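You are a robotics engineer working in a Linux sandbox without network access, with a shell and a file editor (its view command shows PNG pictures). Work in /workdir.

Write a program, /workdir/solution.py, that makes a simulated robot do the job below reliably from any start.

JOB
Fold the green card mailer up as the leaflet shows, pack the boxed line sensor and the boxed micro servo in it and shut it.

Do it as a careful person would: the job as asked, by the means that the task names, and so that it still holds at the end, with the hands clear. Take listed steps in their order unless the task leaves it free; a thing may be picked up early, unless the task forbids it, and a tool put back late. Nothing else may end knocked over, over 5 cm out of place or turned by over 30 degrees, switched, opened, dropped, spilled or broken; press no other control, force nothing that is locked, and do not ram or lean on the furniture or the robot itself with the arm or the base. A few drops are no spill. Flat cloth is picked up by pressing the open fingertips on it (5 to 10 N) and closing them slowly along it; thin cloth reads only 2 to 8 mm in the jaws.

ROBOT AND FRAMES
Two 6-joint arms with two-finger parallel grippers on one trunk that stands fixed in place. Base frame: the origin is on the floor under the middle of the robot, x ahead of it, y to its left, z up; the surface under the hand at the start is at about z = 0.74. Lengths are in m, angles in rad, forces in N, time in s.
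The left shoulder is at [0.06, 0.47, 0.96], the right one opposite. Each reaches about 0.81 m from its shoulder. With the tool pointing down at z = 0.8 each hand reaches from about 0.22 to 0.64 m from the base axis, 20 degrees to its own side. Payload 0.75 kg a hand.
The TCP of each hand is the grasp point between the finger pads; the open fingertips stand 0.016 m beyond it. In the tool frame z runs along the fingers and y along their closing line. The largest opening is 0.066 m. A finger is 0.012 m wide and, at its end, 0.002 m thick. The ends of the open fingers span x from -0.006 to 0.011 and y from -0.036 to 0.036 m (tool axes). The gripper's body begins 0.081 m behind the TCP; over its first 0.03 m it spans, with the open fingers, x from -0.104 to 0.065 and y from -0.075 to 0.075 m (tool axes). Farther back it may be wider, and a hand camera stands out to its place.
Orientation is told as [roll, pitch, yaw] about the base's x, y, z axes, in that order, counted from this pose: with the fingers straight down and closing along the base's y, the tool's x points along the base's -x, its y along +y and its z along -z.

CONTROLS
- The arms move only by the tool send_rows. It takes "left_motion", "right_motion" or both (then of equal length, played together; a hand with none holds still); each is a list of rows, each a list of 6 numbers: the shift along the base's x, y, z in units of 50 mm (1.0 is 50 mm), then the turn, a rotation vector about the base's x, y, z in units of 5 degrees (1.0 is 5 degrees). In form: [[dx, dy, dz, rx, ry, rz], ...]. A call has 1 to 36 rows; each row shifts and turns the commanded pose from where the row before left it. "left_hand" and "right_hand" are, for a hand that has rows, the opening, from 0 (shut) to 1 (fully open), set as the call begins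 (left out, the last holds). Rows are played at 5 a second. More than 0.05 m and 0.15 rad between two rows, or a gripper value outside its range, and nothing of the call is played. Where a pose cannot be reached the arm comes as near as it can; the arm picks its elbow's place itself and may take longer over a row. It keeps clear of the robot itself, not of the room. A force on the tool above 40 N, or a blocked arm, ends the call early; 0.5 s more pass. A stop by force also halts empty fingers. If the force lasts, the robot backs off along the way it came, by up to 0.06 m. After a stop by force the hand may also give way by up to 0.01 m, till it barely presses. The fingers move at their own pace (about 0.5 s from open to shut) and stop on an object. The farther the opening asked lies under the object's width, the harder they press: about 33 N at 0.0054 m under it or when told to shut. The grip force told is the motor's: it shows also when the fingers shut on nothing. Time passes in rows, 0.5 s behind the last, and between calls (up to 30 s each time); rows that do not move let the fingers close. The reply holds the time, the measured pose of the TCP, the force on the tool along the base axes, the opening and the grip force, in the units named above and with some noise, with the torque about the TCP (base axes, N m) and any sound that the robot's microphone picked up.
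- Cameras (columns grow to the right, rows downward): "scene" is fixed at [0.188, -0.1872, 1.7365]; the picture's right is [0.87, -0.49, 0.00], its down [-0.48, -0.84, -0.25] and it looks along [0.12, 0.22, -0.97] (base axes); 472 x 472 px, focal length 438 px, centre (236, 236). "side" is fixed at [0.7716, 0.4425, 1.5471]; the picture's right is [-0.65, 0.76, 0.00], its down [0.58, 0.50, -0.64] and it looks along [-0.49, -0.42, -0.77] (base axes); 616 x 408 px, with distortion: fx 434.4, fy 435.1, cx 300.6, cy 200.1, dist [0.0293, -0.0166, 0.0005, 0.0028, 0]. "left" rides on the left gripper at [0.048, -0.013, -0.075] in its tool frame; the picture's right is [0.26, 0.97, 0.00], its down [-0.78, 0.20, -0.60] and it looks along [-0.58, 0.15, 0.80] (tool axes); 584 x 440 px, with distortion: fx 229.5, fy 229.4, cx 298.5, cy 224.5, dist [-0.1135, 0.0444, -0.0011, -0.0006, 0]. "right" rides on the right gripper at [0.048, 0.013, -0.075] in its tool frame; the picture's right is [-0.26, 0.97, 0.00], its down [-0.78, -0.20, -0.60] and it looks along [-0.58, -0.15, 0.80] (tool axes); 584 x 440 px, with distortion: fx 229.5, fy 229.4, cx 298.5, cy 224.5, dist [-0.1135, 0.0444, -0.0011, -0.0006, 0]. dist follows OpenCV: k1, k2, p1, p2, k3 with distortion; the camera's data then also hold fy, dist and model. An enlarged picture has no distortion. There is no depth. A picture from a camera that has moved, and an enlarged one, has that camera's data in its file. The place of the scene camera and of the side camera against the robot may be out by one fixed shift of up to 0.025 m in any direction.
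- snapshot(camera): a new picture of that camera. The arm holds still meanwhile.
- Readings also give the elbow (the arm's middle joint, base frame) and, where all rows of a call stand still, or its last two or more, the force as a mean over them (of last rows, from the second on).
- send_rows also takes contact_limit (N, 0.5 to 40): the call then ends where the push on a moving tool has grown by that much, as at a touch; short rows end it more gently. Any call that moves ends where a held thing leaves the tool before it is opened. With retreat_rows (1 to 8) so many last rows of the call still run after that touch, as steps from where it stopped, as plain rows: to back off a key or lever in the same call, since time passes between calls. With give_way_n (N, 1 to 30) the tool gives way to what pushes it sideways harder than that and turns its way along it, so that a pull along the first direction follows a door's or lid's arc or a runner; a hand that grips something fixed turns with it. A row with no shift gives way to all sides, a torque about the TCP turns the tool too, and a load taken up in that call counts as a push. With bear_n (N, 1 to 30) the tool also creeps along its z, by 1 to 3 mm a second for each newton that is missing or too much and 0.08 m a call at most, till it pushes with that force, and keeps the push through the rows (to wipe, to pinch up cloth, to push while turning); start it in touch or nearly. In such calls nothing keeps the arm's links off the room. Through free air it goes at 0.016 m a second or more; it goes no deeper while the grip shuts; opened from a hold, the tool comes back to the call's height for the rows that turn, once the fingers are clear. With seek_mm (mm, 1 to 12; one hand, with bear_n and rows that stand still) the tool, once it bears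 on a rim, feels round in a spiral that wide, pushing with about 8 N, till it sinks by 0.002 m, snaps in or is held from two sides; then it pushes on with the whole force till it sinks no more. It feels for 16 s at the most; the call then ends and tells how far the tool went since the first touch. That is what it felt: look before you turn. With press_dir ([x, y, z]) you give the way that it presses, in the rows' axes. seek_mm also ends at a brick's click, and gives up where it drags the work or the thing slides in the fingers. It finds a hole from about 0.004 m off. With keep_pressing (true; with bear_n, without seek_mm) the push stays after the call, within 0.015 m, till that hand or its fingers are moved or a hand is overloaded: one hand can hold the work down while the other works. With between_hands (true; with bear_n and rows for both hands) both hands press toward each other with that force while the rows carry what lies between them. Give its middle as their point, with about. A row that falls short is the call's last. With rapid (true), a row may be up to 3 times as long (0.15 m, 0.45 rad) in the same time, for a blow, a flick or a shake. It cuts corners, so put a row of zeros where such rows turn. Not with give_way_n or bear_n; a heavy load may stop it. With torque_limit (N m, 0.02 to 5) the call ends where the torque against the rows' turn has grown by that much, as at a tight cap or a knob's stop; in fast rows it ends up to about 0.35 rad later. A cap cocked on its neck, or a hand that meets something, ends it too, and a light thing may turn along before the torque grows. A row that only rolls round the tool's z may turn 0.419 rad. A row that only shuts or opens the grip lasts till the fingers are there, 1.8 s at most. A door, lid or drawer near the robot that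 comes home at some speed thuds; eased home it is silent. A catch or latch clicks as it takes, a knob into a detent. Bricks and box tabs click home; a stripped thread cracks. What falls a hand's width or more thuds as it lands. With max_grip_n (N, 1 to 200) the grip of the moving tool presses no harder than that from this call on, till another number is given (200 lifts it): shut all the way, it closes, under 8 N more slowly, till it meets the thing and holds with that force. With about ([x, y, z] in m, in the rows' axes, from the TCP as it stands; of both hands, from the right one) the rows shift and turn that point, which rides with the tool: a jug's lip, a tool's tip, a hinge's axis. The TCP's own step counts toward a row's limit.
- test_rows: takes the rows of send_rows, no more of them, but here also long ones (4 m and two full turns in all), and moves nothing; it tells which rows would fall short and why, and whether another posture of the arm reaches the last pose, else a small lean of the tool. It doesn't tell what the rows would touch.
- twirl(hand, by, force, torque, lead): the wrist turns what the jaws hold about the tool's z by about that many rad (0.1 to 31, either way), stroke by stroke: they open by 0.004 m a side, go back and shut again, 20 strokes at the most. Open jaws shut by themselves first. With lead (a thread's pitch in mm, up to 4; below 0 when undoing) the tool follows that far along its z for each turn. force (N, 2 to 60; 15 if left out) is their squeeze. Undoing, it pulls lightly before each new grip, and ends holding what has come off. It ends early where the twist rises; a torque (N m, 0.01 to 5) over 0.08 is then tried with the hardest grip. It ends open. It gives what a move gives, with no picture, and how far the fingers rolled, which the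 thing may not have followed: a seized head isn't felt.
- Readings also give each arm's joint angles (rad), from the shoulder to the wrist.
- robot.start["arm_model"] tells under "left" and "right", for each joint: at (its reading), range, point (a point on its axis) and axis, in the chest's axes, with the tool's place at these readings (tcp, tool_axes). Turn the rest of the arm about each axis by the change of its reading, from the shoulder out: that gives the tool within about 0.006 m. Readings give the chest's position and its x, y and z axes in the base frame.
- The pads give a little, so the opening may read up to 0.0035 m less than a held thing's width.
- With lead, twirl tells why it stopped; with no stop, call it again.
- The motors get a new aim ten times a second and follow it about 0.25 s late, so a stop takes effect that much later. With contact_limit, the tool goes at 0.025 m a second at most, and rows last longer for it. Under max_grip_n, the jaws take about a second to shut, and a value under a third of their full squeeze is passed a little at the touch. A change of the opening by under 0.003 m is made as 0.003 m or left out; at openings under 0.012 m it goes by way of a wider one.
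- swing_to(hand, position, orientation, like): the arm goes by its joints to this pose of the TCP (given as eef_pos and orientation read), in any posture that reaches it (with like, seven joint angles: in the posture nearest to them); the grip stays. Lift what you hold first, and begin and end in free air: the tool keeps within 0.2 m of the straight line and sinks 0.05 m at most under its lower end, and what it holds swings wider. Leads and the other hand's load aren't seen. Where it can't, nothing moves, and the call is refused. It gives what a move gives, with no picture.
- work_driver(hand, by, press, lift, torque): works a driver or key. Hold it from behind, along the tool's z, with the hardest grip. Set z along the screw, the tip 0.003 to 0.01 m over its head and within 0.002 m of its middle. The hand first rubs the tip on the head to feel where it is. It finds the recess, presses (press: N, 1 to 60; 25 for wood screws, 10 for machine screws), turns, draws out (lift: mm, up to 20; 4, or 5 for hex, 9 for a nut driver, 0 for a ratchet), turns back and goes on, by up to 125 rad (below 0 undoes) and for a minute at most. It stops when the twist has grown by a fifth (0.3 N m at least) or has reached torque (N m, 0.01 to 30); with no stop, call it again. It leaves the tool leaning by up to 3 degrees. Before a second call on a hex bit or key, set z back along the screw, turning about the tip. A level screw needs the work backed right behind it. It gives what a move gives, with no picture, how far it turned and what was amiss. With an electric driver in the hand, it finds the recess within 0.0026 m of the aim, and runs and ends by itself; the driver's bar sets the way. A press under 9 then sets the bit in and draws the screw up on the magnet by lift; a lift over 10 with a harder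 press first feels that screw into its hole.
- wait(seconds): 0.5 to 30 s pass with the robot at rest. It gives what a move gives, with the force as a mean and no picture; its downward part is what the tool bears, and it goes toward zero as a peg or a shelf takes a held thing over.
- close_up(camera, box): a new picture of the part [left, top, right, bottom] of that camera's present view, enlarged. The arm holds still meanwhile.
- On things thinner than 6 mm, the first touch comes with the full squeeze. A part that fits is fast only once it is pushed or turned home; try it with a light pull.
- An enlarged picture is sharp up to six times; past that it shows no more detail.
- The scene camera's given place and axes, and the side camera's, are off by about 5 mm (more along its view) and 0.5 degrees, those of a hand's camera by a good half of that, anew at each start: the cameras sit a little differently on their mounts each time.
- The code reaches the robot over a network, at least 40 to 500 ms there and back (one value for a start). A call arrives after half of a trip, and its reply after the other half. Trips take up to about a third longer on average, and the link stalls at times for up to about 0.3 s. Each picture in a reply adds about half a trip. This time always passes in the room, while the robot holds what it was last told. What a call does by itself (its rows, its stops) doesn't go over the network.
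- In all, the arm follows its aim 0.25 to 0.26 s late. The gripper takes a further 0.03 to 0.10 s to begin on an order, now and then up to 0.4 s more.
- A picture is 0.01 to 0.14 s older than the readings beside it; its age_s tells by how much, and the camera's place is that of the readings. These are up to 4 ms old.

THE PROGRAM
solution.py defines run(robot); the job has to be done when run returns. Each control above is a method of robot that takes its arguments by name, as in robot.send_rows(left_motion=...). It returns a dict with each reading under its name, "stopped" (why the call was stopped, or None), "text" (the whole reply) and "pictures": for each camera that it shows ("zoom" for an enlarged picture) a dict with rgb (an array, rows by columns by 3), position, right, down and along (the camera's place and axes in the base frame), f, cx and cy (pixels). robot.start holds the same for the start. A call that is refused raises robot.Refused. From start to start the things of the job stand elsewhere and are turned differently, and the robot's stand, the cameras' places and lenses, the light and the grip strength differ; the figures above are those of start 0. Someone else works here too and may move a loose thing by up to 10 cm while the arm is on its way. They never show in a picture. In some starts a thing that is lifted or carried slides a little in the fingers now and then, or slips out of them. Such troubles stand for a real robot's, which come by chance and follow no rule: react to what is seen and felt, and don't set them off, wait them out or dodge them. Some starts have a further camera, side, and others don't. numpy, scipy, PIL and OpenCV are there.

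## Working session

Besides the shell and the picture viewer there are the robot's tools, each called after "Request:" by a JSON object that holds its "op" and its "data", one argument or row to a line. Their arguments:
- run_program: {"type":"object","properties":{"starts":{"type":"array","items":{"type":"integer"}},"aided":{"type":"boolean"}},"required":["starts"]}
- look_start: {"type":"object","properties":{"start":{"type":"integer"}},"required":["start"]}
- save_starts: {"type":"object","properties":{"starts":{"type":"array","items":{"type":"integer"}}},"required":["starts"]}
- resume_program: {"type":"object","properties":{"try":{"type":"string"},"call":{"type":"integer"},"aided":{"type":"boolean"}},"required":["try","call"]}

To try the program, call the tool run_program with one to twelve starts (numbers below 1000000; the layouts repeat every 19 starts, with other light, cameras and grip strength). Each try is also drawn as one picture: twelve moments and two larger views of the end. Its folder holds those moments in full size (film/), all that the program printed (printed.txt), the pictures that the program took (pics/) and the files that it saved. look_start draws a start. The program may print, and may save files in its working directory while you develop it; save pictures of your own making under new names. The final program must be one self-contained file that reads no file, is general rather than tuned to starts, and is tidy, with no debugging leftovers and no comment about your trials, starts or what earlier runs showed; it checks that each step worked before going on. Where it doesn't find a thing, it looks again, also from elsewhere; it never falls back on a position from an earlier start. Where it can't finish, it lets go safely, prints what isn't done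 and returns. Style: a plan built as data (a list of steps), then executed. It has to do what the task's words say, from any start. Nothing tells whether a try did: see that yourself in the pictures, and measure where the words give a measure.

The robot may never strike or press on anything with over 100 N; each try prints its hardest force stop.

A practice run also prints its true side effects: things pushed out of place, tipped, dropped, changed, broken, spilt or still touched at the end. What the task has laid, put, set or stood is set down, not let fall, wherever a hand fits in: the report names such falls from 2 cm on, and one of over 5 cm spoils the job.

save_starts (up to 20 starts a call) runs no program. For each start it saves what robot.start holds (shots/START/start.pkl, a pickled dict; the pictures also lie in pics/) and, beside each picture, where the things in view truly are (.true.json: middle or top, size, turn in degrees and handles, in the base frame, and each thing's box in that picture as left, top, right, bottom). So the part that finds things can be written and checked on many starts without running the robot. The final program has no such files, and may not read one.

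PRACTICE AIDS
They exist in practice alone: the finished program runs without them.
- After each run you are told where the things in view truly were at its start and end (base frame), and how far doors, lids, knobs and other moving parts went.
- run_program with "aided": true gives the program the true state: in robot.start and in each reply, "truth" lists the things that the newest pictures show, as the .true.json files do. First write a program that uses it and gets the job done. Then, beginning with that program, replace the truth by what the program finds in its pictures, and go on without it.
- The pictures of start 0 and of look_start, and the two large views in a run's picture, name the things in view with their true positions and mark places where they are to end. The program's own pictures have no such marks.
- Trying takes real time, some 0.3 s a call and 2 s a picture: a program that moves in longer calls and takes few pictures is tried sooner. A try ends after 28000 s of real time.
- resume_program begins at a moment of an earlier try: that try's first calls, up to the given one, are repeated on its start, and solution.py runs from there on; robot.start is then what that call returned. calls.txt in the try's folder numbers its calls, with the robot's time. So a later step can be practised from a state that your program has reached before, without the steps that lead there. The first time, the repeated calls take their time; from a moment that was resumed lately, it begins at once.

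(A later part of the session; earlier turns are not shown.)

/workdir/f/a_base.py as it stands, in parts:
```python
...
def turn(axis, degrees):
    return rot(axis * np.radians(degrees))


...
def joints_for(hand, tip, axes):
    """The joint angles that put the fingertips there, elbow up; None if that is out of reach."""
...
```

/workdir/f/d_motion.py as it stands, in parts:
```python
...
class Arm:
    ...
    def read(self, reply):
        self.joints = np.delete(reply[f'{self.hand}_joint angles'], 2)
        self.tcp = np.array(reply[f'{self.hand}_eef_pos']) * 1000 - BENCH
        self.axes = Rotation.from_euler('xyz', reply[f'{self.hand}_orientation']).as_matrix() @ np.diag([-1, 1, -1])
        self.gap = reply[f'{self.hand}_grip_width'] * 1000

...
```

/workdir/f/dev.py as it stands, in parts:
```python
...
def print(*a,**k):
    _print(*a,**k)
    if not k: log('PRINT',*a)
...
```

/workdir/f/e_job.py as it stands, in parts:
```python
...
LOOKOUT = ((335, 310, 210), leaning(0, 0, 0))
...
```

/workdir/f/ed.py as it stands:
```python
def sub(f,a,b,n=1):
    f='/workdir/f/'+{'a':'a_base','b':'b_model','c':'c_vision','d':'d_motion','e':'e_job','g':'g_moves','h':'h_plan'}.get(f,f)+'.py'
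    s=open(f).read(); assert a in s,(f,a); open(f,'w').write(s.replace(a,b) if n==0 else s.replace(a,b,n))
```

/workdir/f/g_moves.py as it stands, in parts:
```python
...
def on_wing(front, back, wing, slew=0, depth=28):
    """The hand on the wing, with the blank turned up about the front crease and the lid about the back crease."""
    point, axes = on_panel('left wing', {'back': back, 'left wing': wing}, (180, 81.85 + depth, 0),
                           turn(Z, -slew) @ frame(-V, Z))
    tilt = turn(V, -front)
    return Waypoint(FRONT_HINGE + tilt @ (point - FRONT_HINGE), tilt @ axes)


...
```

```bash
cd /workdir/f; cat h_plan.py dev.py dry.py /tmp/dbg.py
```

```text
# ---------------------------------------------------------------------------------------------------- the plan

Step = namedtuple('Step', 'name hand action done stand outcomes tries', defaults=[None, [], 3])

# Where the mailer has to lie for both arms to reach: the least and the greatest x, y and yaw.
NEAR = np.array([(338, -12, -4), (360, 16, 7)])
NEARER = np.array([(322, -10, -1.5), (360, 25, 10)])
AHEAD = np.array([(386, -20, -6), (408, 20, 6)])
TRAY = np.array([(365, -30, -8), (415, 30, 8)])
LID = np.array([(355, -25, -8), (403, 25, 8)])


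def bent(crease, least):
    return lambda job: job.fold[crease] >= least


def either(*conditions):
    return lambda job: any(condition(job) for condition in conditions)


def every(*conditions):
    return lambda job: all(condition(job) for condition in conditions)


def locked(side):
    return lambda job: side_rolled(job.fold, side)


def raised(side):
    return either(locked(side), every(bent(f'{side} outer', 28),
                                      lambda job: job.fold[f'{side} top'] + job.fold[f'{side} inner'] > 10))


def out_of_the_way(part):
    return either(lambda job: part in job.packed or abs(job.parts.get(part, 0 * Z)[1]) > 315, every(*map(raised, HANDS)))


def tried(name, times):
    return lambda job: job.tries[name] >= times


def seated(side):
    return either(lambda job: job.clicks[side] >= 2, tried(f"click the {side} wall's tabs home", 3))


EARS = [(side, end) for side in HANDS for end in ('back', 'front')]
EARS_BEGUN = either(*[bent(f'{side} {end} ear', 45) for side, end in EARS], *map(locked, HANDS))
SHUT = bent('lid', 84)
PLAN = [
    *[Step(f'set the {part.name} aside', 'left', partial(set_aside, part), out_of_the_way(part), tries=4)
      for part in (SENSOR, SERVO)],
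    Step('raise a wing', 'left', raise_wing, either(bent('left wing', 37), bent('back', 35)), NEAR,
         [{'left wing': 45}], 6),
    Step('crease the front and back walls', 'left', crease_walls, bent('back', 35), NEAR,
         [{'front': 25, 'back': 54, 'left wing': 5}]),
    Step('stand the back wall up', 'left', set_back_wall,
         either(every(bent('back', 76), tried('stand the back wall up', 1)), bent('front', 60)), NEARER,
         [{'back': 92, 'left back ear': -30, 'right back ear': -30}]),
    Step('stand the front wall up', 'left', set_front_wall, either(bent('front', 86), EARS_BEGUN), AHEAD,
         [{'front': 90, 'left front ear': -14, 'right front ear': -14}], 5),
    *[Step(f'turn the {side} {end} ear in', side, partial(set_ear, end), either(bent(f'{side} {end} ear', 79), raised(side)),
           TRAY, [{f'{side} {end} ear': 90}], 4) for side, end in EARS],
    Step('straighten the front wall', 'left', nudge_front_wall,
         either(bent('front', 86), every(*map(locked, HANDS)), tried('straighten the front wall', 3),
                every(bent('front', 84), tried('straighten the front wall', 1))), TRAY, [{'front': 88}]),
    *[Step(f'raise the {side} side wall', side, raise_side, raised(side), TRAY,
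           [{f'{side} outer': 47, f'{side} top': 21, f'{side} inner': 2}], 4) for side in HANDS],
    *[Step(f'roll the {side} side wall over', side, roll_side, locked(side), TRAY,
           [{f'{side} outer': 90, f'{side} top': 78, f'{side} inner': 101, 'back': 88},
            {f'{side} outer': 52, f'{side} top': 42, f'{side} inner': 58, 'back': 88}], 4) for side in HANDS],
    *[Step(f"click the {side} wall's tabs home", side, seat_tabs, seated(side), TRAY) for side in HANDS],
    *[Step(f'pack the {part.name}', 'left', partial(pack, part), lambda job, part=part: part in job.packed, TRAY, tries=5)
      for part in (SERVO, SENSOR)],
    *[Step(f'turn the {side} wing in', side, set_wing, either(bent(f'{side} wing', 82), SHUT), TRAY, [{f'{side} wing': 89}])
      for side in HANDS],
    Step('crease the tuck flap', None, crease_tuck, either(bent('tuck', 28), SHUT), LID, [{'tuck': 40}]),
    Step('shut the lid', None, shut_lid, SHUT, LID, [{'lid': 90, 'tuck': 88}, {'lid': 50, 'tuck': 70}]),
]


def square_up(job, stand):
    """Bring the mailer to where both arms can do the next step. Tells whether it had to be moved."""
    if ((stand[0] <= job.pose) & (job.pose <= stand[1])).all():
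        return False
    job.tries['square the mailer up'] += 1
    if job.tries['square the mailer up'] > 20:
        raise GiveUp('the mailer does not stay where it is put')
    (carry_tray if job.fold['front'] > 70 else drag_blank)(job, stand.mean(0))
    return True


def execute(job, plan):
    """Carry out the first step that is not done, look at the result, and so on."""
    while step := next((step for step in plan if not step.done(job)), None):
        outcomes = []
        try:
            if step.stand is None or not square_up(job, step.stand):
                attempt = job.tries[step.name]
                if attempt >= step.tries:
                    raise GiveUp(f'could not {step.name}')
                job.tries[step.name] += 1
                outcomes = step.outcomes
                step.action(Site(job, step.hand, attempt))
        except Setback as reason:
            print(f'Setback while trying to {step.name}: {reason}')
            job.withdraw()
        job.survey(*outcomes)
        job.check_contents()


def run(robot):
    job = Job(robot)
    try:
        job.calibrate()
        for part in (SENSOR, SERVO):
            job.locate(part)
        job.survey()
        execute(job, PLAN)
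        print('The mailer is folded, packed and shut.')
    except (GiveUp, Setback, robot.Refused) as reason:
        print(f'Stopping: {reason}.')
        print('Not done:', '; '.join(step.name for step in PLAN if not step.done(job)))
        try:
            job.withdraw()
            job.to_lookout()
        except (Setback, robot.Refused):
            print('The hands could not be drawn back fully.')


# ======== development wrapper (not part of the final program)
import pickle, glob, sys, json, time as _time
SHORT={'front':'F','back':'B','lid':'lid','tuck':'tk'}
for _s in HANDS:
    for _a,_b in(('outer','o'),('top','t'),('inner','i'),('front ear','fe'),('back ear','be'),('wing','w')): SHORT[f'{_s} {_a}']=_s[0].upper()+_b
TRUE={'fold':{},'pose':None,'parts':{}}
def _truth(r):
    for t in r.get('truth',[]):
        n=t['name'].replace('green card mailer','').strip()
        if 'now' in t: TRUE['fold'][n.replace(' wall top',' top').replace(' wall','').replace('lid wing','wing').replace(' flap','')]=t['now']
        elif n=='': TRUE['pose']=np.array([t['centre'][0]*1e3,t['centre'][1]*1e3,(t['yaw']+270)%360-180]); TRUE['tilt']=t['tilt']
        elif 'boxed' in n: TRUE['parts'][n]=np.array([t['centre'][0]*1e3,t['centre'][1]*1e3,t['yaw'],t['centre'][2]*1e3-740])
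def _f(v,n=0): return '['+' '.join(f'{x:.{n}f}' for x in np.ravel(v))+']'
def _fold(f): return ' '.join(f'{SHORT[k]}{f[k]:.0f}' for k in CREASES if k in f and abs(f[k])>2.5)
def log(*a):
    with open('log.txt','a') as f: print(*a,file=f)
class Spy:
    def __init__(s,r): s.r=r; s.start=r.start; s.Refused=r.Refused; s.t=r.start['time_s']; _truth(r.start); s.pics=[]; s.text=''
    def __getattr__(s,n):
        def call(**k):
            r=getattr(s.r,n)(**k); _truth(r); s.t=r.get('time_s',s.t)
            if n=='close_up': s.pics=s.pics[-2:]+[r['pictures']['zoom']['rgb']]
            else: s.text+=' '.join(l for l in r['text'].split('\n') if not l.startswith(('stops so','time_s','left_','right_','left joints','right joints','chest','taken')))[:150]; s.last=r
            return r
        return call
def _wrap(cls,name,after):
    old=getattr(cls,name)
    def new(s,*a,**k):
        try: r=old(s,*a,**k)
        except Exception as e: after(s,a,k,e); raise
        after(s,a,k,r); return r
    setattr(cls,name,new)
def _moved(rig,a,k,r):
    fr=sys._getframe(2)
    while fr.f_code.co_name in('move','approach','new','make_up'): fr=fr.f_back
    o=f'  {rig.robot.t:.0f} {fr.f_code.co_name}:{fr.f_lineno}'
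    for h in a[0] if isinstance(a[0],dict) else []:
        arm=rig.arms[h]; tip=arm.pose()[0]; e=tip-tip_pose(h,arm.target())[0]
        if JOB.pose is not None: tip=np.r_[JOB.to_mailer_frame(tip)[:2],tip[2]]
        o+=f" {h[0]}{_f(tip)}e{_f(e)}F{_f(rig.robot.last[h+'_wrist_force'])}g{arm.gap:.0f}"
    if TRUE['pose'] is not None: o+=f" M{_f(TRUE['pose'])}{'/%d'%TRUE['tilt'] if TRUE['tilt'] else ''} "+_fold({k:v for k,v in TRUE['fold'].items() if abs(v-LASTF.get(k,0))>2.5})
    log(o,rig.robot.text); rig.robot.text=''
LASTF={}
def _surveyed(job,a,k,r):
    sp=job.rig.robot; o=f"{sp.t:.1f} SURVEY {_f(job.pose,1)} q{r if isinstance(r,float) else 0:.2f} {_fold(job.fold)}"
    if TRUE['pose'] is not None:
        o+=f" | dpose{_f(job.pose-TRUE['pose'],1)} "+' '.join(f'{SHORT[k]}:{v:.0f}/{job.fold[k]:.0f}' for k,v in TRUE['fold'].items() if abs(v-job.fold[k])>4)
    log(o); LASTF.update(TRUE['fold'])
    pickle.dump({'views':[(tuple(v.camera),cv2.imencode('.png',p)[1]) for v,p in zip(job.views,sp.pics)],'true':TRUE,'before':BEFORE,'outcomes':a,'pose':job.pose,'fold':job.fold},open(f'survey_{sp.t:06.1f}.pkl','wb'))
    BEFORE.update(pose=job.pose.copy(),fold=dict(job.fold))
    if isinstance(r,Exception) and not HYBRID: return
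    if HYBRID and TRUE['pose'] is not None:
        job.fold.update({k:v for k,v in TRUE['fold'].items() if abs(v-job.fold[k])>4})
def _save(job,a,k,r):
    sp=job.rig.robot
    d={k:v for k,v in job.__dict__.items() if k not in('rig','views','parts','packed')}
    pickle.dump({'job':d,'parts':{p.name:v for p,v in job.parts.items()},'packed':[p.name for p in job.packed],'scene':tuple(job.rig.scene),'arms':{h:a.__dict__ for h,a in job.rig.arms.items()},'true':TRUE,'shapes':job.rig.shapes,'lenses':{k:tuple(v) for k,v in job.rig.lenses.items()},'mounts':job.rig.mounts},open(f'state_{sp.t:06.1f}.pkl','wb'))
    if job.packed: log('   packed',{p.name[6:]:_f(job.to_mailer_frame(job.parts[p])) for p in job.packed})
BEFORE={}
_tl=Job.to_lookout
def _to_lookout(s,*a): TRUE['fold'].clear(); _tl(s,*a)
Job.to_lookout=_to_lookout
_wrap(Rig,'move',_moved); _wrap(Rig,'wait',_moved); _wrap(Job,'survey',_surveyed); _wrap(Job,'check_contents',_save)
_wrap(Job,'calibrate',lambda j,a,k,r:log('CAL',_f(j.pose,1),TRUE['pose'],*[_f(x.errors*([1e3]*6+[1]*3+[1e3]*3)) for x in j.rig.arms.values()],r or ''))
_wrap(Job,'follow',lambda j,a,k,r:log('FOLLOW',_f(j.pose,1),TRUE['pose'],r or ''))
_wrap(Job,'sight_with',lambda j,a,k,r:r or log('   no sight',a))
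_wrap(Job,'locate',lambda j,a,k,r:log('LOCATE',a[0].name,r if isinstance(r,Exception) else _f(r),TRUE['parts'].get(a[0].name)))
_Site=Site.__init__
def _site(s,job,hand,attempt):
    _Site(s,job,hand,attempt); st=sys._getframe(1).f_locals.get('step')
    if st:
        log('STEP',st.name,attempt)
        if STOP and STOP in st.name: raise SystemExit
Site.__init__=_site
_print=print
def print(*a,**k):
    _print(*a,**k)
    if not k: log('PRINT',*a)
_run=run; _Job=Job.__init__
def run(robot):
    global JOB
    sp=Spy(robot)
    def init(s,r):
        global JOB
        JOB=s
        if sp.t<1: return _Job(s,r)
        fs=[f for f in glob.glob(f'/workdir/runs/{RESUME}/state_*.pkl') if abs(float(f[-10:-4])-sp.t)<4]; d=pickle.load(open(fs[0],'rb'))
        s.rig=Rig.__new__(Rig); s.rig.robot=r; s.rig.scene=Camera(*d['scene']); s.rig.shapes=d['shapes']; s.rig.lenses={k:Camera(*v) for k,v in d['lenses'].items()}; s.rig.mounts=d['mounts']; s.rig.clicks=0; s.rig.arms={}
        for h in HANDS: s.rig.arms[h]=Arm.__new__(Arm); s.rig.arms[h].__dict__.update(d['arms'][h])
        s.__dict__.update(d['job']); P={p.name:p for p in(SERVO,SENSOR)}; s.parts={P[k]:v for k,v in d['parts'].items()}; s.packed={P[k] for k in d['packed']}; TRUE.update(d['true']); s.views=[]
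        s.calibrate=lambda:None; loc=s.locate; n=[0]
        def locate(p):
            n[0]+=1
            if n[0]>2: return loc(p)
        s.locate=locate; sv=s.survey
        def survey(*a):
            sv(*a)
            if not a: s.check_contents()
        s.survey=survey
    Job.__init__=init
    try: _run(sp)
    except SystemExit: pass
    print('t',sp.t,{k:v for k,v in JOB.tries.items() if v>1})
"""Kinematic dry run of the plan: python3 f/dry.py [x y yaw]"""
import sys,pickle,os
for f in('a_base','b_model','c_vision','d_motion','e_job','g_moves','h_plan'): exec(compile(open(f'/workdir/f/{f}.py').read(),f,'exec'))
from scipy.spatial import cKDTree
BOX={'rail':((-20,25),(-65,65),(-111,-81)),'body':((-28,28),(-25,25),(-260,-111)),'d405':((-104,-20),(-22,22),(-130,-81)),'pod':((25,65),(-28,28),(-100,-72))}
def boxpts(x,y,z,n=4): return np.array([(a,b,c) for a in np.linspace(*x,n) for b in np.linspace(*y,n+2) for c in np.linspace(*z,3)])
BODY=np.vstack([boxpts(*b) for b in BOX.values()])
def grip_pts(g): return np.vstack([BODY]+[[(x,s*(g/2+y),15.6-d) for x in(-1.3-min(d*.38,24),8.45+min(d*.38,24)) for y in(d*.115,1.3+min(d*.34,38))] for s in(1,-1) for d in(0,10,25,45,70,97)])
G=np.array([(a,b,0) for a in np.arange(-114,280,6.) for b in np.arange(-222,222,6.)]); own=panel_at(G); PO=np.r_[own[own>=0],RIM.owner]; PL=np.vstack([G[own>=0],RIM.point])
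def card_gap(h,q,g,X):
    t,R=tip_pose(h,q); X=(X-t)@R+TCP_TO_TIP; out={}
    for k,b in BOX.items():
        b=np.array(b); d=np.linalg.norm(np.maximum(0,np.maximum(b[:,0]-X,X-b[:,1])),axis=1); out[h[0]+k+'-'+NAMES[PO[d.argmin()]]]=d.min()
    dd=15.6-X[:,2]; y=np.abs(X[:,1])-g/2; d=np.maximum(np.maximum(np.abs(X[:,0]-3.6)-4.9-np.minimum(.38*dd,24),np.maximum(-dd,dd-100)),np.maximum(.115*dd-y,y-1.3-np.minimum(.34*dd,38)))
    out[h[0]+'finger-'+NAMES[PO[d.argmin()]]]=d.min(); return out
class R:
    class Refused(Exception): pass
    start=pickle.load(open('/workdir/shots/7/start.pkl','rb'))
LOG=[]; T=[0]; GAP=dict(WIDE_OPEN)
def play(s,targets,count,carrying,options):
    fr=sys._getframe(1)
    while fr.f_code.co_name in('move','approach','make_up'): fr=fr.f_back
    for h in HANDS: GAP[h]=options.get(h+'_hand',GAP[h]/66.6)*66.6
    LOG.append((f'{fr.f_code.co_name}:{fr.f_lineno}',[{h:(targets[h][i] if h in targets else s.arms[h].target())[:6] for h in HANDS} for i in range(count)],dict(GAP),job.pose.copy())); T[0]+=count*.2+.7
    for h in targets:
        a=s.arms[h]; a.aim=targets[h][-1]; a.joints=a.aim[:6]; t,a.axes=tip_pose(h,a.joints); a.tcp=t-a.axes@TCP_TO_TIP; a.gap=max(GAP[h],1.7)
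        if fr.f_code.co_name=='pick_up' and GAP[h]==0: a.gap=fr.f_locals['part'].size[1]-1
Rig.play=play; Rig.wait=lambda s,t:T.__setitem__(0,T[0]+t); Job.glance=lambda s:None; Job.follow=lambda s,b:None; Rig.look=lambda *a:None
def find_part(view,part,c,span,**k): return job.parts[part]
def report(before,after):
    for k,(tag,qs,g,pose) in enumerate(LOG):
        w={'table':999,'plate':999,'hands':999,'q4':9,'lim':9}; gaps={}; fold=before if k<2 else after if k>=len(LOG)-2 else None
        if fold: X=carried(fold_up(fold),PO,PL)@turn(Z,pose[2]).T+(*pose[:2],0)
        for q in qs:
            P={}
            for h in HANDS:
                t,A=tip_pose(h,q[h]); P[h]=t+(grip_pts(g[h])-TCP_TO_TIP)@A.T
                w['table']=min(w['table'],P[h][:288,2].min()); w['plate']=min(w['plate'],np.maximum(P[h][:,0]-177,P[h][:,2]-93).min()); w['q4']=min(w['q4'],q[h][4])
                w['lim']=min(w['lim'],(q[h]-[-3,-1.815,0.45,-3.05,-1.83,-3.05]).min(),([3,1.27,3.107,3.05,2.2,2.85]-q[h]).min())
                if fold:
                    for a,v in card_gap(h,q[h],g[h],X).items(): gaps[a]=min(gaps.get(a,99),v)
            w['hands']=min(w['hands'],cKDTree(P['left']).query(P['right'])[0].min())
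        bad=[f'{a}={v:.2f}' for a,v in w.items() if v<{'table':9,'plate':26,'hands':20,'q4':.22,'lim':.1}[a]]+[f'{a}={v:.0f}' for a,v in gaps.items() if v<((6 if k<2 else -9) if 'finger' in a else 12)]
        if bad: print('   ',tag,*bad)
    LOG.clear()
def survey(s,expected=None,*_):
    before=dict(s.fold); s.fold={**s.fold,**(expected or {})}
    if 'front ear in' in CUR[0]: s.fold.update(front=80,back=81)
    pass; s.to_lookout(); report(before,s.fold); T[0]+=3
    if CUR[0].startswith('pack'): p=SERVO if 'servo' in CUR[0] else SENSOR; s.packed.add(p); s.parts[p]=np.r_[s.to_work_frame((5,p.berth,0))[:2],0]
    if 'aside' in CUR[0]: p=SERVO if 'servo' in CUR[0] else SENSOR; s.parts[p][1]=375*np.sign(s.parts[p][1])
    for h in HANDS: s.clicks[h]+=2*(h in CUR[0] and 'click' in CUR[0])
    if 'front wall up' in CUR[0] and len(sys.argv)>6: s.pose=np.array(sys.argv[4:7],float)
    CUR[0]=''
Job.survey=survey; Job.check_contents=lambda s:None; CUR=['']; old=Site.__init__
def init(s,*a):
    old(s,*a); st=sys._getframe(1).f_locals.get('step')
    if st: CUR[0]=st.name; print(round(T[0]),st.name) if os.environ.get('V') else None
Site.__init__=init
job=Job(R); job.pose=np.array(sys.argv[1:4] or (345,60,20),float); job.parts={SENSOR:np.array([400,-221,-89.]),SERVO:np.array([341,273,-60.])}
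job.to_lookout()
for wp in SIGHTING_POSES+[OTHER_LOOKOUT]+PART_LOOKOUTS+[LOOKOUT]: job.rig.move(both(wp),220,by_joints=True)
job.survey(); execute(job,PLAN); print('sim time',round(T[0]))
import sys
src=open('/workdir/f/dry.py').read().replace("job.survey(); execute","""
_c=Arm.course
def course(s,w,*a,**k):
    try: return _c(s,w,*a,**k)
    except Setback:
        import traceback; traceback.print_stack(limit=5); print(job.pose,[np.round(x.tip) for x in w],[joints_for(s.hand,x.tip,x.axes) is None for x in w]); sys.exit()
Arm.course=course
job.survey(); execute""")
exec(src)
```

```bash
cd /workdir/f; cat c_vision.py
```

```text
# ---------------------------------------------------------------------------------------------------- seeing

class Camera(namedtuple('Camera', 'eye axes f centre')):
    """A pinhole camera; the columns of axes are the picture's right, its down and the line of sight."""

    @classmethod
    def of(cls, picture):
        return cls(np.array(picture['position']) * 1000 - BENCH,
                   np.column_stack([picture['right'], picture['down'], picture['along']]),
                   picture['f'], np.array([picture['cx'], picture['cy']]))

    def depth(self, points):
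        return (points - self.eye) @ self.axes[:, 2]

    def range(self):
        """Roughly how far away the bench is in the middle of the picture."""
        return self.eye[2] / max(-self.axes[2, 2], 0.7)

    def across(self, points):
        return (points - self.eye) @ self.axes[:, :2]

    def project(self, points):
        return self.centre + self.f * self.across(points) / np.maximum(self.depth(points), 10)[..., None]

    def from_mailer(self, pose):
        """The same camera in the frame of a mailer at (x, y, yaw)."""
        back = turn(Z, -pose[2])
        return self._replace(eye=back @ (self.eye - (*pose[:2], 0)), axes=back @ self.axes)

    def nudged(self, change, pivot):
        """The camera turned by change[3:] (rad) about a pivot and shifted by change[:3]."""
        turned = rot(change[3:])
        return self._replace(eye=pivot + turned @ (self.eye - pivot) + change[:3], axes=turned @ self.axes)


class View:
    """A picture sorted into green card, things that are surely not the card, and the rest."""
    SHRINK = 3

    def __init__(self, camera, rgb):
        self.camera = camera
        self.rgb = cv2.GaussianBlur(rgb.astype(np.float32), (0, 0), 0.8)
        red, green, blue = cv2.split(self.rgb)
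        card = (green > 1.1 * red + 4) & (green > 1.1 * blue + 3)
        clear = (red > 95) & (red > 0.97 * green)
        vote = card.astype(np.float32) - clear
        self.layers = cv2.merge([(red - green) / (red + green + 30), vote])
        self.votes = cv2.resize(vote, None, fx=1 / self.SHRINK, fy=1 / self.SHRINK, interpolation=cv2.INTER_AREA)

    def cover(self, camera, polygons):
        """A mask, in the size of votes, of what these polygons hide."""
        mask = np.zeros(self.votes.shape, np.uint8)
        for polygon in polygons:
            pixels = (camera.project(polygon) / self.SHRINK - 0.5).clip(-2000, 2000)
            cv2.fillPoly(mask, [np.int32(pixels * 16)], 1, shift=4)
        return mask

    def overlap(self, pose, polygons):
        """The area (mm2) of card less that of other things within the mailer's silhouette."""
        cell = self.SHRINK * self.camera.range() / self.camera.f
        return float(np.vdot(self.votes, self.cover(self.camera.from_mailer(pose), polygons))) * cell ** 2

    def edges(self, camera, placed, reach, panels=range(len(NAMES))):
        """Look for the rim of the panels within reach (mm) of where it should show."""
        chosen = np.isin(RIM.owner, panels)
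        owner, local, along, out, cut = (column[chosen] for column in RIM)
        place = carried(placed, owner, local)
        along, out = (np.einsum('nij,nj->ni', placed[0][owner], way) for way in (along, out))
        face, sight = placed[0][owner][:, :, 2], camera.eye - place
        across = np.cross(along, sight)
        across *= (np.sign((across * out).sum(1)) / np.linalg.norm(across, axis=1))[:, None]
        layer = HALF_CARD * np.sign(np.where(cut, (face * sight).sum(1), (face * across).sum(1)))
        place, local = place + layer[:, None] * face, local + np.outer(layer, Z)
        before = card_on_rays(placed, camera.eye, place)
        before[owner, np.arange(len(owner))] = np.nan
        beyond, within = (np.isfinite(card_on_rays(placed, camera.eye, place + step * across)).any(0) for step in (2, -3))
        shows_cut = cut & ((out * sight).sum(1) > 0.35 * np.linalg.norm(sight, axis=1))
        shows_cut &= panel_at(local + 5 * RIM.out[chosen]) < 0
        pixel, scale = camera.project(place), camera.f / np.maximum(camera.depth(place), 10)
        usable = ~(before > 3).any(0) & within & (shows_cut | ~beyond) & (camera.depth(place) > 30)
        usable &= ((pixel > 3) & (pixel < np.array(self.rgb.shape[1::-1]) - 3)).all(1)
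        if not usable.any():
            return Edges(owner[:0], local[:0], pixel[:0], scale[:0], owner[:0])
        owner, local, place, along, across, pixel, scale = (
            column[usable] for column in (owner, local, place, along, across, pixel, scale))
        normal = (camera.project(place + 0.1 * along) - pixel)[:, ::-1] * (1, -1)
        normal *= (np.sign((normal * (camera.project(place + across) - pixel)).sum(1))
                   / (np.linalg.norm(normal, axis=1) + 1e-9))[:, None]
        shift, verdict = self.steps(pixel, normal, reach * scale + 0.5)
        return Edges(owner, local, normal / scale[:, None], ((pixel * normal).sum(1) + shift) / scale, verdict)

    def steps(self, pixel, normal, reach):
        """Along each normal, the step from green to another colour: its offset, and 1, -1 (none) or 0 (can't tell)."""
        half = int(min(reach.max(), 40)) + 4
        offsets = np.arange(-half, half + 1)
        line = np.float32(pixel[:, None] + offsets[:, None] * normal[:, None] - 0.5)
        warmth, vote = cv2.split(cv2.remap(self.layers, line, None, cv2.INTER_LINEAR, borderMode=cv2.BORDER_REPLICATE))
        rise = warmth[:, 2:] - warmth[:, :-2]
        distance = np.abs(offsets[3:-3]) / reach[:, None]
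        peak = (rise[:, 2:-2] >= rise[:, 1:-3]) & (rise[:, 2:-2] >= rise[:, 3:-1]) & (rise[:, 2:-2] > 0.045)
        merit = np.where(peak & (vote[:, :-6] > 0.5) & (distance <= 1), rise[:, 2:-2] * (1 - distance / 2), 0)
        rows, best = np.arange(len(pixel)), merit.argmax(1) + 2
        a, b, c = (rise[rows, best + k] for k in (-1, 0, 1))
        shift = offsets[best + 1] + (0.5 * (a - c) / np.minimum(a - 2 * b + c, -1e-4)).clip(-1, 1)
        plain = np.abs(vote[:, half - 3:half + 4]).mean(1) > 0.7
        return shift, np.where(merit.max(1) > 0, 1, -plain.astype(int))


class Edges(namedtuple('Edges', 'owner local normal found verdict')):
    """Rim points with the picture lines on which they were found."""

    def misfit(self, camera, placed):
        """How far (mm) the points that were found lie from their lines."""
        off = (camera.project(carried(placed, self.owner, self.local)) * self.normal).sum(1) - self.found
        return off[self.verdict > 0]


def side_rolled(fold, side):
    return fold[f'{side} outer'] > 75 and fold[f'{side} top'] + fold[f'{side} inner'] > 155


def outlines(fold):
    return np.split(carried(fold_up(fold), CORNER_OWNER, CORNERS), CORNER_SPLITS)


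class Tracker:
    """Fits the hinged model of the mailer to a set of views."""
    RANGES = {'front': (-4, 110), 'back': (-4, 110), 'lid': (-12, 100), 'tuck': (-8, 125), 'outer': (-4, 100),
              'top': (-4, 100), 'inner': (-4, 112), 'ear': (-48, 112), 'wing': (-16, 112)}
    EDGE_WORTH = 20

    def __init__(self, views, pose, fold):
        self.views, self.pose, self.fold = views, np.array(pose, float), dict(fold)

    def open_to_view(self, panels):
        """Those of the panels that are not shut in a side wall."""
        hidden = [f'{side} {end} ear' for side in HANDS for end in ('front', 'back') if side_rolled(self.fold, side)]
        return [index for index in panels if NAMES[index] not in hidden]

    def overlap(self, pose, polygons):
        return sum(view.overlap(pose, polygons) for view in self.views)

    def edges(self, fold, reach, panels=range(len(NAMES))):
        placed, panels = fold_up(fold), self.open_to_view(panels)
        return [view.edges(view.camera.from_mailer(self.pose), placed, reach, panels) for view in self.views]

    def search(self):
        """Try the whole reach of the arms."""
        grid = [(x, y, yaw) for x in range(250, 520, 30) for y in range(-210, 240, 30) for yaw in range(-48, 49, 16)]
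        self.pose = max(grid, key=partial(self.overlap, polygons=outlines(self.fold)))
        self.slide(16)

    def slide(self, step=6):
        self.pose = climb(partial(self.overlap, polygons=outlines(self.fold)), self.pose, (step, step, step / 2), 2)

    def scan(self, crease, by_edges, inertia=0.6):
        """Try one crease through its whole range."""
        family = hanging_on(crease)

        def score(angle):
            fold = {**self.fold, crease: angle}
            value = self.overlap(self.pose, outlines(fold)) - inertia * abs(angle - self.fold[crease])
            if by_edges:
                value += self.EDGE_WORTH * sum(edges.verdict.sum() for edges in self.edges(fold, 1.8, family))
            return value

        self.fold[crease] = max([self.fold[crease], *range(*self.RANGES[crease.split()[-1]], 4)], key=score)

    def refine(self, reaches, creases=CREASES):
        spread = np.array([10, 10, 4] + [1.5 if name.endswith('top') else 6 for name in creases])
        for reach in reaches:
            found = self.edges(self.fold, reach)

            def moved(x):
                return self.pose + x[:3], {**self.fold, **{name: self.fold[name] + d for name, d in zip(creases, x[3:])}}

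            def misfit(x):
                pose, fold = moved(x)
                placed = fold_up(fold)
                return np.concatenate([edges.misfit(view.camera.from_mailer(pose), placed)
                                       for view, edges in zip(self.views, found)]) / 1.5

            self.pose, self.fold = moved(least_squares(misfit, spread, [reach / 5] * 2)[0])

    def tally(self):
        """For each panel, at how many rim points an edge shows, and at how many it plainly does not."""
        found = self.edges(self.fold, 1.8)
        owner, verdict = (np.concatenate([getattr(edges, part) for edges in found]) for part in ('owner', 'verdict'))
        return (np.bincount(owner[verdict == sign], minlength=len(NAMES)) for sign in (1, -1))

    def quality(self):
        hits, misses = self.tally()
        return hits.sum() / (hits.sum() + misses.sum() + 10)

    def fit(self, changed=()):
        """Fit pose and creases; those named may have changed by any amount. Returns the share of the rim that fits."""
        self.slide()
        for _ in range(2):
            for crease in changed:
                self.scan(crease, by_edges=False)
            self.slide(3)
        self.refine((8, 5, 3))
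        for again in range(2):
            hits, misses = self.tally()
            doubtful = [name for name, hit, miss in zip(CREASES, hits[1:], misses[1:])
                        if miss > 0.5 * hit + 2 or (name in changed and not again)]
            for crease in doubtful:
                self.scan(crease, True, 0.6 if crease in changed else 4)
            self.refine((4, 2.5) if doubtful else (2.5,))
            if not doubtful:
                break
        return self.quality()


def sight_blank(view, pose, spread):
    """Measure a camera's place against the flat blank: the camera in its frame, a pivot, and the covariance."""
    camera = view.camera.from_mailer(pose)
    pivot = camera.eye + camera.range() * camera.axes[:, 2]
    placed, change = fold_up({}), np.zeros(6)
    for reach in (14, 9, 6, 4, 2.5, 1.5):
        edges = view.edges(camera.nudged(change, pivot), placed, reach)
        if (edges.verdict > 0).sum() < 40:
            return None
        change, covariance = least_squares(lambda x: edges.misfit(camera.nudged(x, pivot), placed) / 0.5, spread,
                                           (1000, 2 * reach, reach / 2, reach / 2))
    if (edges.verdict < 0).sum() > 0.3 * (edges.verdict > 0).sum():
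        return None
    return camera.nudged(change, pivot), pivot, covariance


Part = namedtuple('Part', 'name size colour berth')
SERVO = Part('boxed micro servo', (58, 36, 17), 'blue', 37)
SENSOR = Part('boxed line sensor', (72, 44, 16), 'orange', -33)


def find_part(view, part, centre, span, cell=1.5):
    """The (x, y, yaw) of a boxed part that lies within span of the centre, or None."""
    length, width, height = part.size
    ticks = np.arange(-span - length, span + length, cell)
    x, y = np.meshgrid(centre[0] + ticks, centre[1] + ticks)
    pixels = np.float32(view.camera.project(np.dstack([x, y, np.full_like(x, height / 2 + 1)])) - 0.5)
    red, green, blue = cv2.split(cv2.remap(view.rgb, pixels, None, cv2.INTER_LINEAR) + 8)
    tint, warm = np.log(red / blue), (red > green) & (green > blue) & (red > 100)
    bench = np.where(warm, tint, np.median(tint[warm]) if warm.any() else 0.7)
    bench = cv2.medianBlur(np.uint8((bench * 100).clip(0, 255)), 2 * int(75 / cell) + 1) / 100
    if part.colour == 'blue':
        coloured = np.float32((blue > 1.3 * red) & (blue > 1.15 * green) & (blue > 70))
    else:
        level = min(np.median(bench), 0.95)
        coloured = np.float32(((tint - bench.clip(0, level + 0.15) - 0.05) / 0.15).clip(0, 1)
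                              * (red > 1.15 * green) * (red > 85))
    label = (tint < 0.5 * bench) & (np.minimum(red, blue) > 0.8 * green) & (green > 110)
    label &= cv2.blur(coloured, (int(24 / cell),) * 2) > 0.04
    evidence = np.where(np.maximum(np.maximum(red, green), blue) < 60, 0, np.maximum(coloured, 0.8 * label) - 0.35)
    density = cv2.blur(coloured, (int(width / cell),) * 2) * cv2.dilate(np.float32(label), np.ones((int(24 / cell),) * 2))
    density[np.maximum(abs(x - centre[0]), abs(y - centre[1])) > span] = 0
    if density.max() < 0.08:
        return None
    corners = np.array([(1, 1), (1, -1), (-1, -1), (-1, 1)]) * (length, width) / 2

    def score(pose):
        outline = (corners @ turn(Z, pose[2])[:2, :2].T + pose[:2] - (x[0, 0], y[0, 0])) / cell
        mask = cv2.fillPoly(np.zeros(x.shape, np.uint8), [np.int32(outline * 16)], 1, shift=4)
        return cv2.mean(evidence, mask)[0]

    seed = density.argmax()
    pose = max((climb(score, (x.flat[seed], y.flat[seed], yaw), (8, 8, 12), 3) for yaw in (0, 45, 90, 135)), key=score)
    return pose if score(pose) > 0.1 else None
```

```bash
cd /workdir/f; cat > /tmp/j6.py <<'E'
import sys,pickle,os
for f in('a_base','b_model','c_vision','d_motion','e_job','g_moves','h_plan'): exec(compile(open(f'/workdir/f/{f}.py').read(),f,'exec'))
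print(joints_for('left',np.array(LOOKOUT[0]),LOOKOUT[1]).round(2))
for pose in [(338,-12,-4),(360,-12,7),(338,16,-4),(360,16,7),(338,16,7),(360,-12,-4),(349,2,1.5)]:
    H=turn(Z,pose[2]); o=[]
    for w in (on_wing(0,0,44,0,90),on_wing(0,0,44),on_wing(25,12,25),on_wing(70,10,15),on_wing(0,8,30),on_wing(0,55,18,10),on_wing(0,110,10,24),on_wing(0,110,-20,24)):
        q=joints_for('left',H@w.tip+(*pose[:2],0),H@w.axes); o.append((q[5]+np.pi)%(2*np.pi)-np.pi)
    print(pose,np.round(o,2))
E
python3 /tmp/j6.py; grep -h "crease_walls" ../runs/045_start*/log.txt | grep -i "reach" | head
```

```text
[ 0.54 -0.08  1.98 -0.    1.24 -1.03]
(338, -12, -4) [ 2.88  2.9   1.62  0.58  2.39  1.3  -0.05  0.47]
(360, -12, 7) [ 2.81  2.82  1.44  0.42  2.22  1.14 -0.2   0.39]
(338, 16, -4) [ 2.82  2.83  1.6   0.58  2.34  1.28 -0.07  0.43]
(360, 16, 7) [ 2.76  2.76  1.43  0.44  2.19  1.12 -0.2   0.36]
(338, 16, 7) [ 2.7   2.68  1.37  0.4   2.11  1.06 -0.24  0.31]
(360, -12, -4) [ 2.94  2.97  1.68  0.62  2.47  1.37 -0.    0.52]
(349, 2, 1.5) [ 2.82  2.83  1.52  0.51  2.29  1.21 -0.13  0.42]
```

```bash
cd /workdir/f; python3 - <<'E'
from ed import sub
sub('a','LEAST_ROLL = -3.4','LEAST_ROLL = -3.25')
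E
sed -i 's/2.2,2.85\]/2.2,3.05]/' dry.py; for p in "345 60 20" "338 -12 -4 365 -30 -8" "360 16 7 415 30 8" "360 -12 -4 365 30 -8" "338 16 7 365 -30 8"; do echo "== $p"; python3 /tmp/dbg.py $p; done
```

```text
== 345 60 20
    set_front_wall:147 lrail-lid=7
    to_lookout:31 rpod-tuck=6
    nudge_front_wall:187 q4=0.20 rfinger-right front ear=5
    nudge_front_wall:188 q4=0.20
    nudge_front_wall:189 q4=0.21
    nudge_front_wall:190 q4=0.21
    set_wing:355 lrail-left wing=8
sim time 906
== 338 -12 -4 365 -30 -8
    raise_wing:52 lim=-0.00
    crease_walls:75 plate=14.87
    crease_walls:76 plate=13.52
    crease_walls:77 plate=13.52
    crease_walls:78 plate=13.52
    crease_walls:81 plate=13.52
    crease_walls:82 plate=13.52
    crease_walls:83 plate=13.52
    crease_walls:84 plate=13.31
    crease_walls:87 plate=21.88
    crease_walls:88 plate=21.88
    crease_walls:89 plate=21.88
    crease_walls:90 plate=21.88
    crease_walls:92 plate=21.88
    crease_walls:93 plate=21.88
    crease_walls:94 plate=20.34
    set_front_wall:147 lrail-lid=7
    to_lookout:31 rpod-tuck=2
    set_ear:173 lim=-0.00
    set_ear:177 lim=-0.00
    set_ear:178 lim=0.07
    set_ear:169 plate=-0.88
    set_ear:171 plate=-8.42
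    set_ear:172 plate=-10.40
    set_ear:173 plate=3.24
    nudge_front_wall:187 q4=0.21 rfinger-right front ear=5
    nudge_front_wall:188 q4=0.21
    nudge_front_wall:189 q4=0.22
    roll_side:244 lim=0.07
    roll_side:245 lim=0.07
    roll_side:246 lim=0.08
    set_wing:355 lrail-left wing=8
sim time 923
== 360 16 7 415 30 8
    set_front_wall:147 lrail-lid=7
    nudge_front_wall:187 q4=0.21 rfinger-right front ear=5
    nudge_front_wall:188 q4=0.21
    nudge_front_wall:189 q4=0.21
    nudge_front_wall:190 q4=0.22
[415.  30.   8.] [array([533., -32.,  85.])] [True]
== 360 -12 -4 365 30 -8
[360. -12.  -4.] [array([544.,  75.,  17.]), array([543.,  73.,  26.]), array([543.,  69.,  34.]), array([543.,  64.,  41.]), array([542.,  58.,  47.]), array([541.,  49.,  52.]), array([540.,  38.,  54.]), array([539.,  26.,  55.]), array([538.,  16.,  53.])] [False, False, False, False, True, False, False, False, False]
== 338 16 7 365 -30 8
    set_front_wall:147 lrail-lid=7
    set_ear:173 lim=-0.08
    set_ear:177 lim=-0.08
    set_ear:178 lim=0.05
    to_lookout:31 rpod-tuck=8
    set_ear:169 plate=-0.88
    set_ear:171 plate=-8.42
    set_ear:172 plate=-10.40
    set_ear:173 plate=3.24
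    nudge_front_wall:187 plate=9.80 rfinger-right front ear=5
    nudge_front_wall:188 plate=9.80
    nudge_front_wall:189 plate=13.56
    nudge_front_wall:190 plate=15.48
    raise_side:212 lim=0.08
    raise_side:214 lim=0.02
    raise_side:215 lim=0.01
    raise_side:216 lim=-0.00
    raise_side:217 lim=0.00
    raise_side:218 lim=0.01
    raise_side:219 lim=-0.00
    raise_side:220 lim=0.01
    raise_side:221 lim=0.03
    raise_side:226 lim=0.07
    roll_side:243 lim=-0.02
    roll_side:244 lim=-0.18
    roll_side:245 lim=-0.18
    roll_side:246 lim=-0.18
    set_wing:355 lrail-left wing=8
sim time 910  File "h_plan", line 103, in execute
  File "g_moves", line 251, in roll_side
  File "e_job", line 211, in move
  File "d_motion", line 123, in move
  File "<string>", line 68, in course
  File "h_plan", line 103, in execute
  File "g_moves", line 50, in raise_wing
  File "e_job", line 211, in move
  File "d_motion", line 123, in move
  File "<string>", line 68, in course
```

```bash
cd /workdir/runs; for d in 045_start*; do echo "== $d"; grep -E "STEP|SURVEY|drag_blank:4(7|6)9|carry_tray:.*" $d/log.txt | grep -v "^  " | awk '{ if ($1=="STEP") {printf "%s | ", $2" "$3" "$4" "$5" "$6} else {print $1,$3,$4,$5} }' | tr '\n' ';' | sed 's/the //g' ; echo; done
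```

```text
== 045_start0
65.5 [333.5 -57.2 -0.5];set boxed micro servo | 96.6 [333.5 -57.0 -0.6];111.7 [353.8 -4.8 -0.4];raise a wing 0  | 135.3 [359.2 0.7 -3.1];crease front and back | 193.7 [358.8 -1.1 -1.5];stand back wall up | 238.2 [359.0 -0.5 -1.3];253.3 [392.2 -0.1 -0.6];stand front wall up | 286.5 [400.2 1.1 -2.3];turn left back ear | 319.4 [397.9 -1.9 -2.1];turn left front ear | 353.9 [397.9 -2.6 -2.2];turn right back ear | 389.1 [390.9 9.5 -3.6];turn right front ear | 422.6 [395.5 16.7 -4.4];raise left side wall | 458.7 [393.7 13.8 -4.2];raise right side wall | 496.5 [393.2 14.6 -4.3];roll left side wall | 
== 045_start11
70.6 [373.9 -72.7 10.3];87.4 [353.9 -2.0 -1.0];raise a wing 0  | 113.1 [360.8 4.1 -4.5];crease front and back | 175.0 [360.4 0.4 -2.9];stand back wall up | 
== 045_start15
57.9 [359.0 -50.4 -30.0];set boxed line sensor | 86.4 [358.9 -50.4 -30.0];101.3 [358.3 0.4 -2.0];raise a wing 0  | 122.9 [362.3 5.2 -4.7];crease front and back | 178.9 [361.4 1.5 -3.9];stand back wall up | 
== 045_start2
62.7 [300.5 21.2 -30.3];set boxed line sensor | 92.5 [300.6 21.1 -30.3];108.4 [348.2 1.9 -2.9];raise a wing 0  | 131.4 [349.4 5.0 -5.9];145.1 [351.3 -1.6 0.0];crease front and back | 203.1 [351.1 -2.3 2.4];stand back wall up | 247.2 [349.3 -0.8 3.2];262.1 [392.0 -2.2 0.9];stand front wall up | 294.4 [489.6 -41.5 -29.0];313.0 [446.4 -11.4 -16.1];328.7 [414.3 3.4 -5.9];342.6 [404.0 -2.8 -2.3];stand front wall up | 375.4 [466.5 -25.3 -21.1];392.1 [417.2 -2.0 -7.3];406.4 [406.3 -1.2 -1.7];419.7 [399.3 -0.9 -0.9];stand front wall up | 452.2 [424.7 -5.1 -7.9];470.3 [394.5 -2.6 -1.8];turn left back ear | 503.3 [388.6 -11.5 -0.6];turn left front ear | 536.9 [387.4 -12.9 -0.5];turn right back ear | 570.6 [381.5 -1.5 -1.0];turn right front ear | 603.0 [381.6 -1.3 -1.0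];straighten front wall 0 | 619.2 [382.6 -1.1 -1.1];straighten back wall 0 | 634.8 [382.6 -1.1 -1.1];raise left side wall | 669.4 [384.1 -3.6 -2.2];raise right side wall | 706.7 [382.5 -3.4 -1.5];roll left side wall | 759.2 [382.5 -3.4 -1.5];
== 045_start5
57.9 [347.4 41.6 -29.8];set boxed line sensor | 85.4 [347.5 41.6 -29.8];99.1 [357.2 4.1 -2.3];raise a wing 0  | 121.1 [359.8 6.2 -3.4];crease front and back | 176.3 [361.1 6.6 -0.9];stand back wall up | 218.8 [359.8 7.8 -0.3];231.6 [392.7 0.1 0.0];stand front wall up | 262.7 [403.5 0.8 -2.0];turn left back ear | 294.8 [398.1 -7.2 -1.3];turn left front ear | 328.0 [398.0 -7.9 -1.3];turn right back ear | 360.4 [392.7 10.9 1.9];turn right back ear | 391.4 [392.0 12.0 1.9];turn right front ear | 422.6 [395.1 17.9 1.5];raise left side wall | 455.6 [394.3 16.5 1.7];raise right side wall | 488.8 [394.6 16.4 1.7];roll left side wall | 538.6 [394.6 16.4 1.7];
== 045_start7
65.4 [352.4 11.7 0.4];set boxed line sensor | 93.4 [352.3 11.7 0.4];raise a wing 0  | 117.1 [355.7 16.3 -1.4];131.3 [351.4 -2.1 1.3];crease front and back | 190.1 [349.6 -2.3 3.3];stand back wall up | 234.8 [349.2 -0.5 4.0];250.8 [389.5 0.5 1.6];stand front wall up | 284.3 [397.8 1.2 -0.1];turn left back ear | 319.3 [395.6 -4.8 0.0];turn left front ear | 357.0 [394.4 -6.3 0.3];turn right back ear | 391.5 [386.0 8.4 -0.2];turn right back ear | 425.8 [379.4 19.5 -1.6];turn right front ear | 460.9 [380.3 20.6 -1.3];straighten back wall 0 | 477.7 [380.2 19.6 -1.3];raise left side wall | 513.7 [380.1 17.7 -1.6];raise right side wall | 551.0 [379.2 20.3 -1.3];roll left side wall | 604.4 [379.2 20.3 -1.3];
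```

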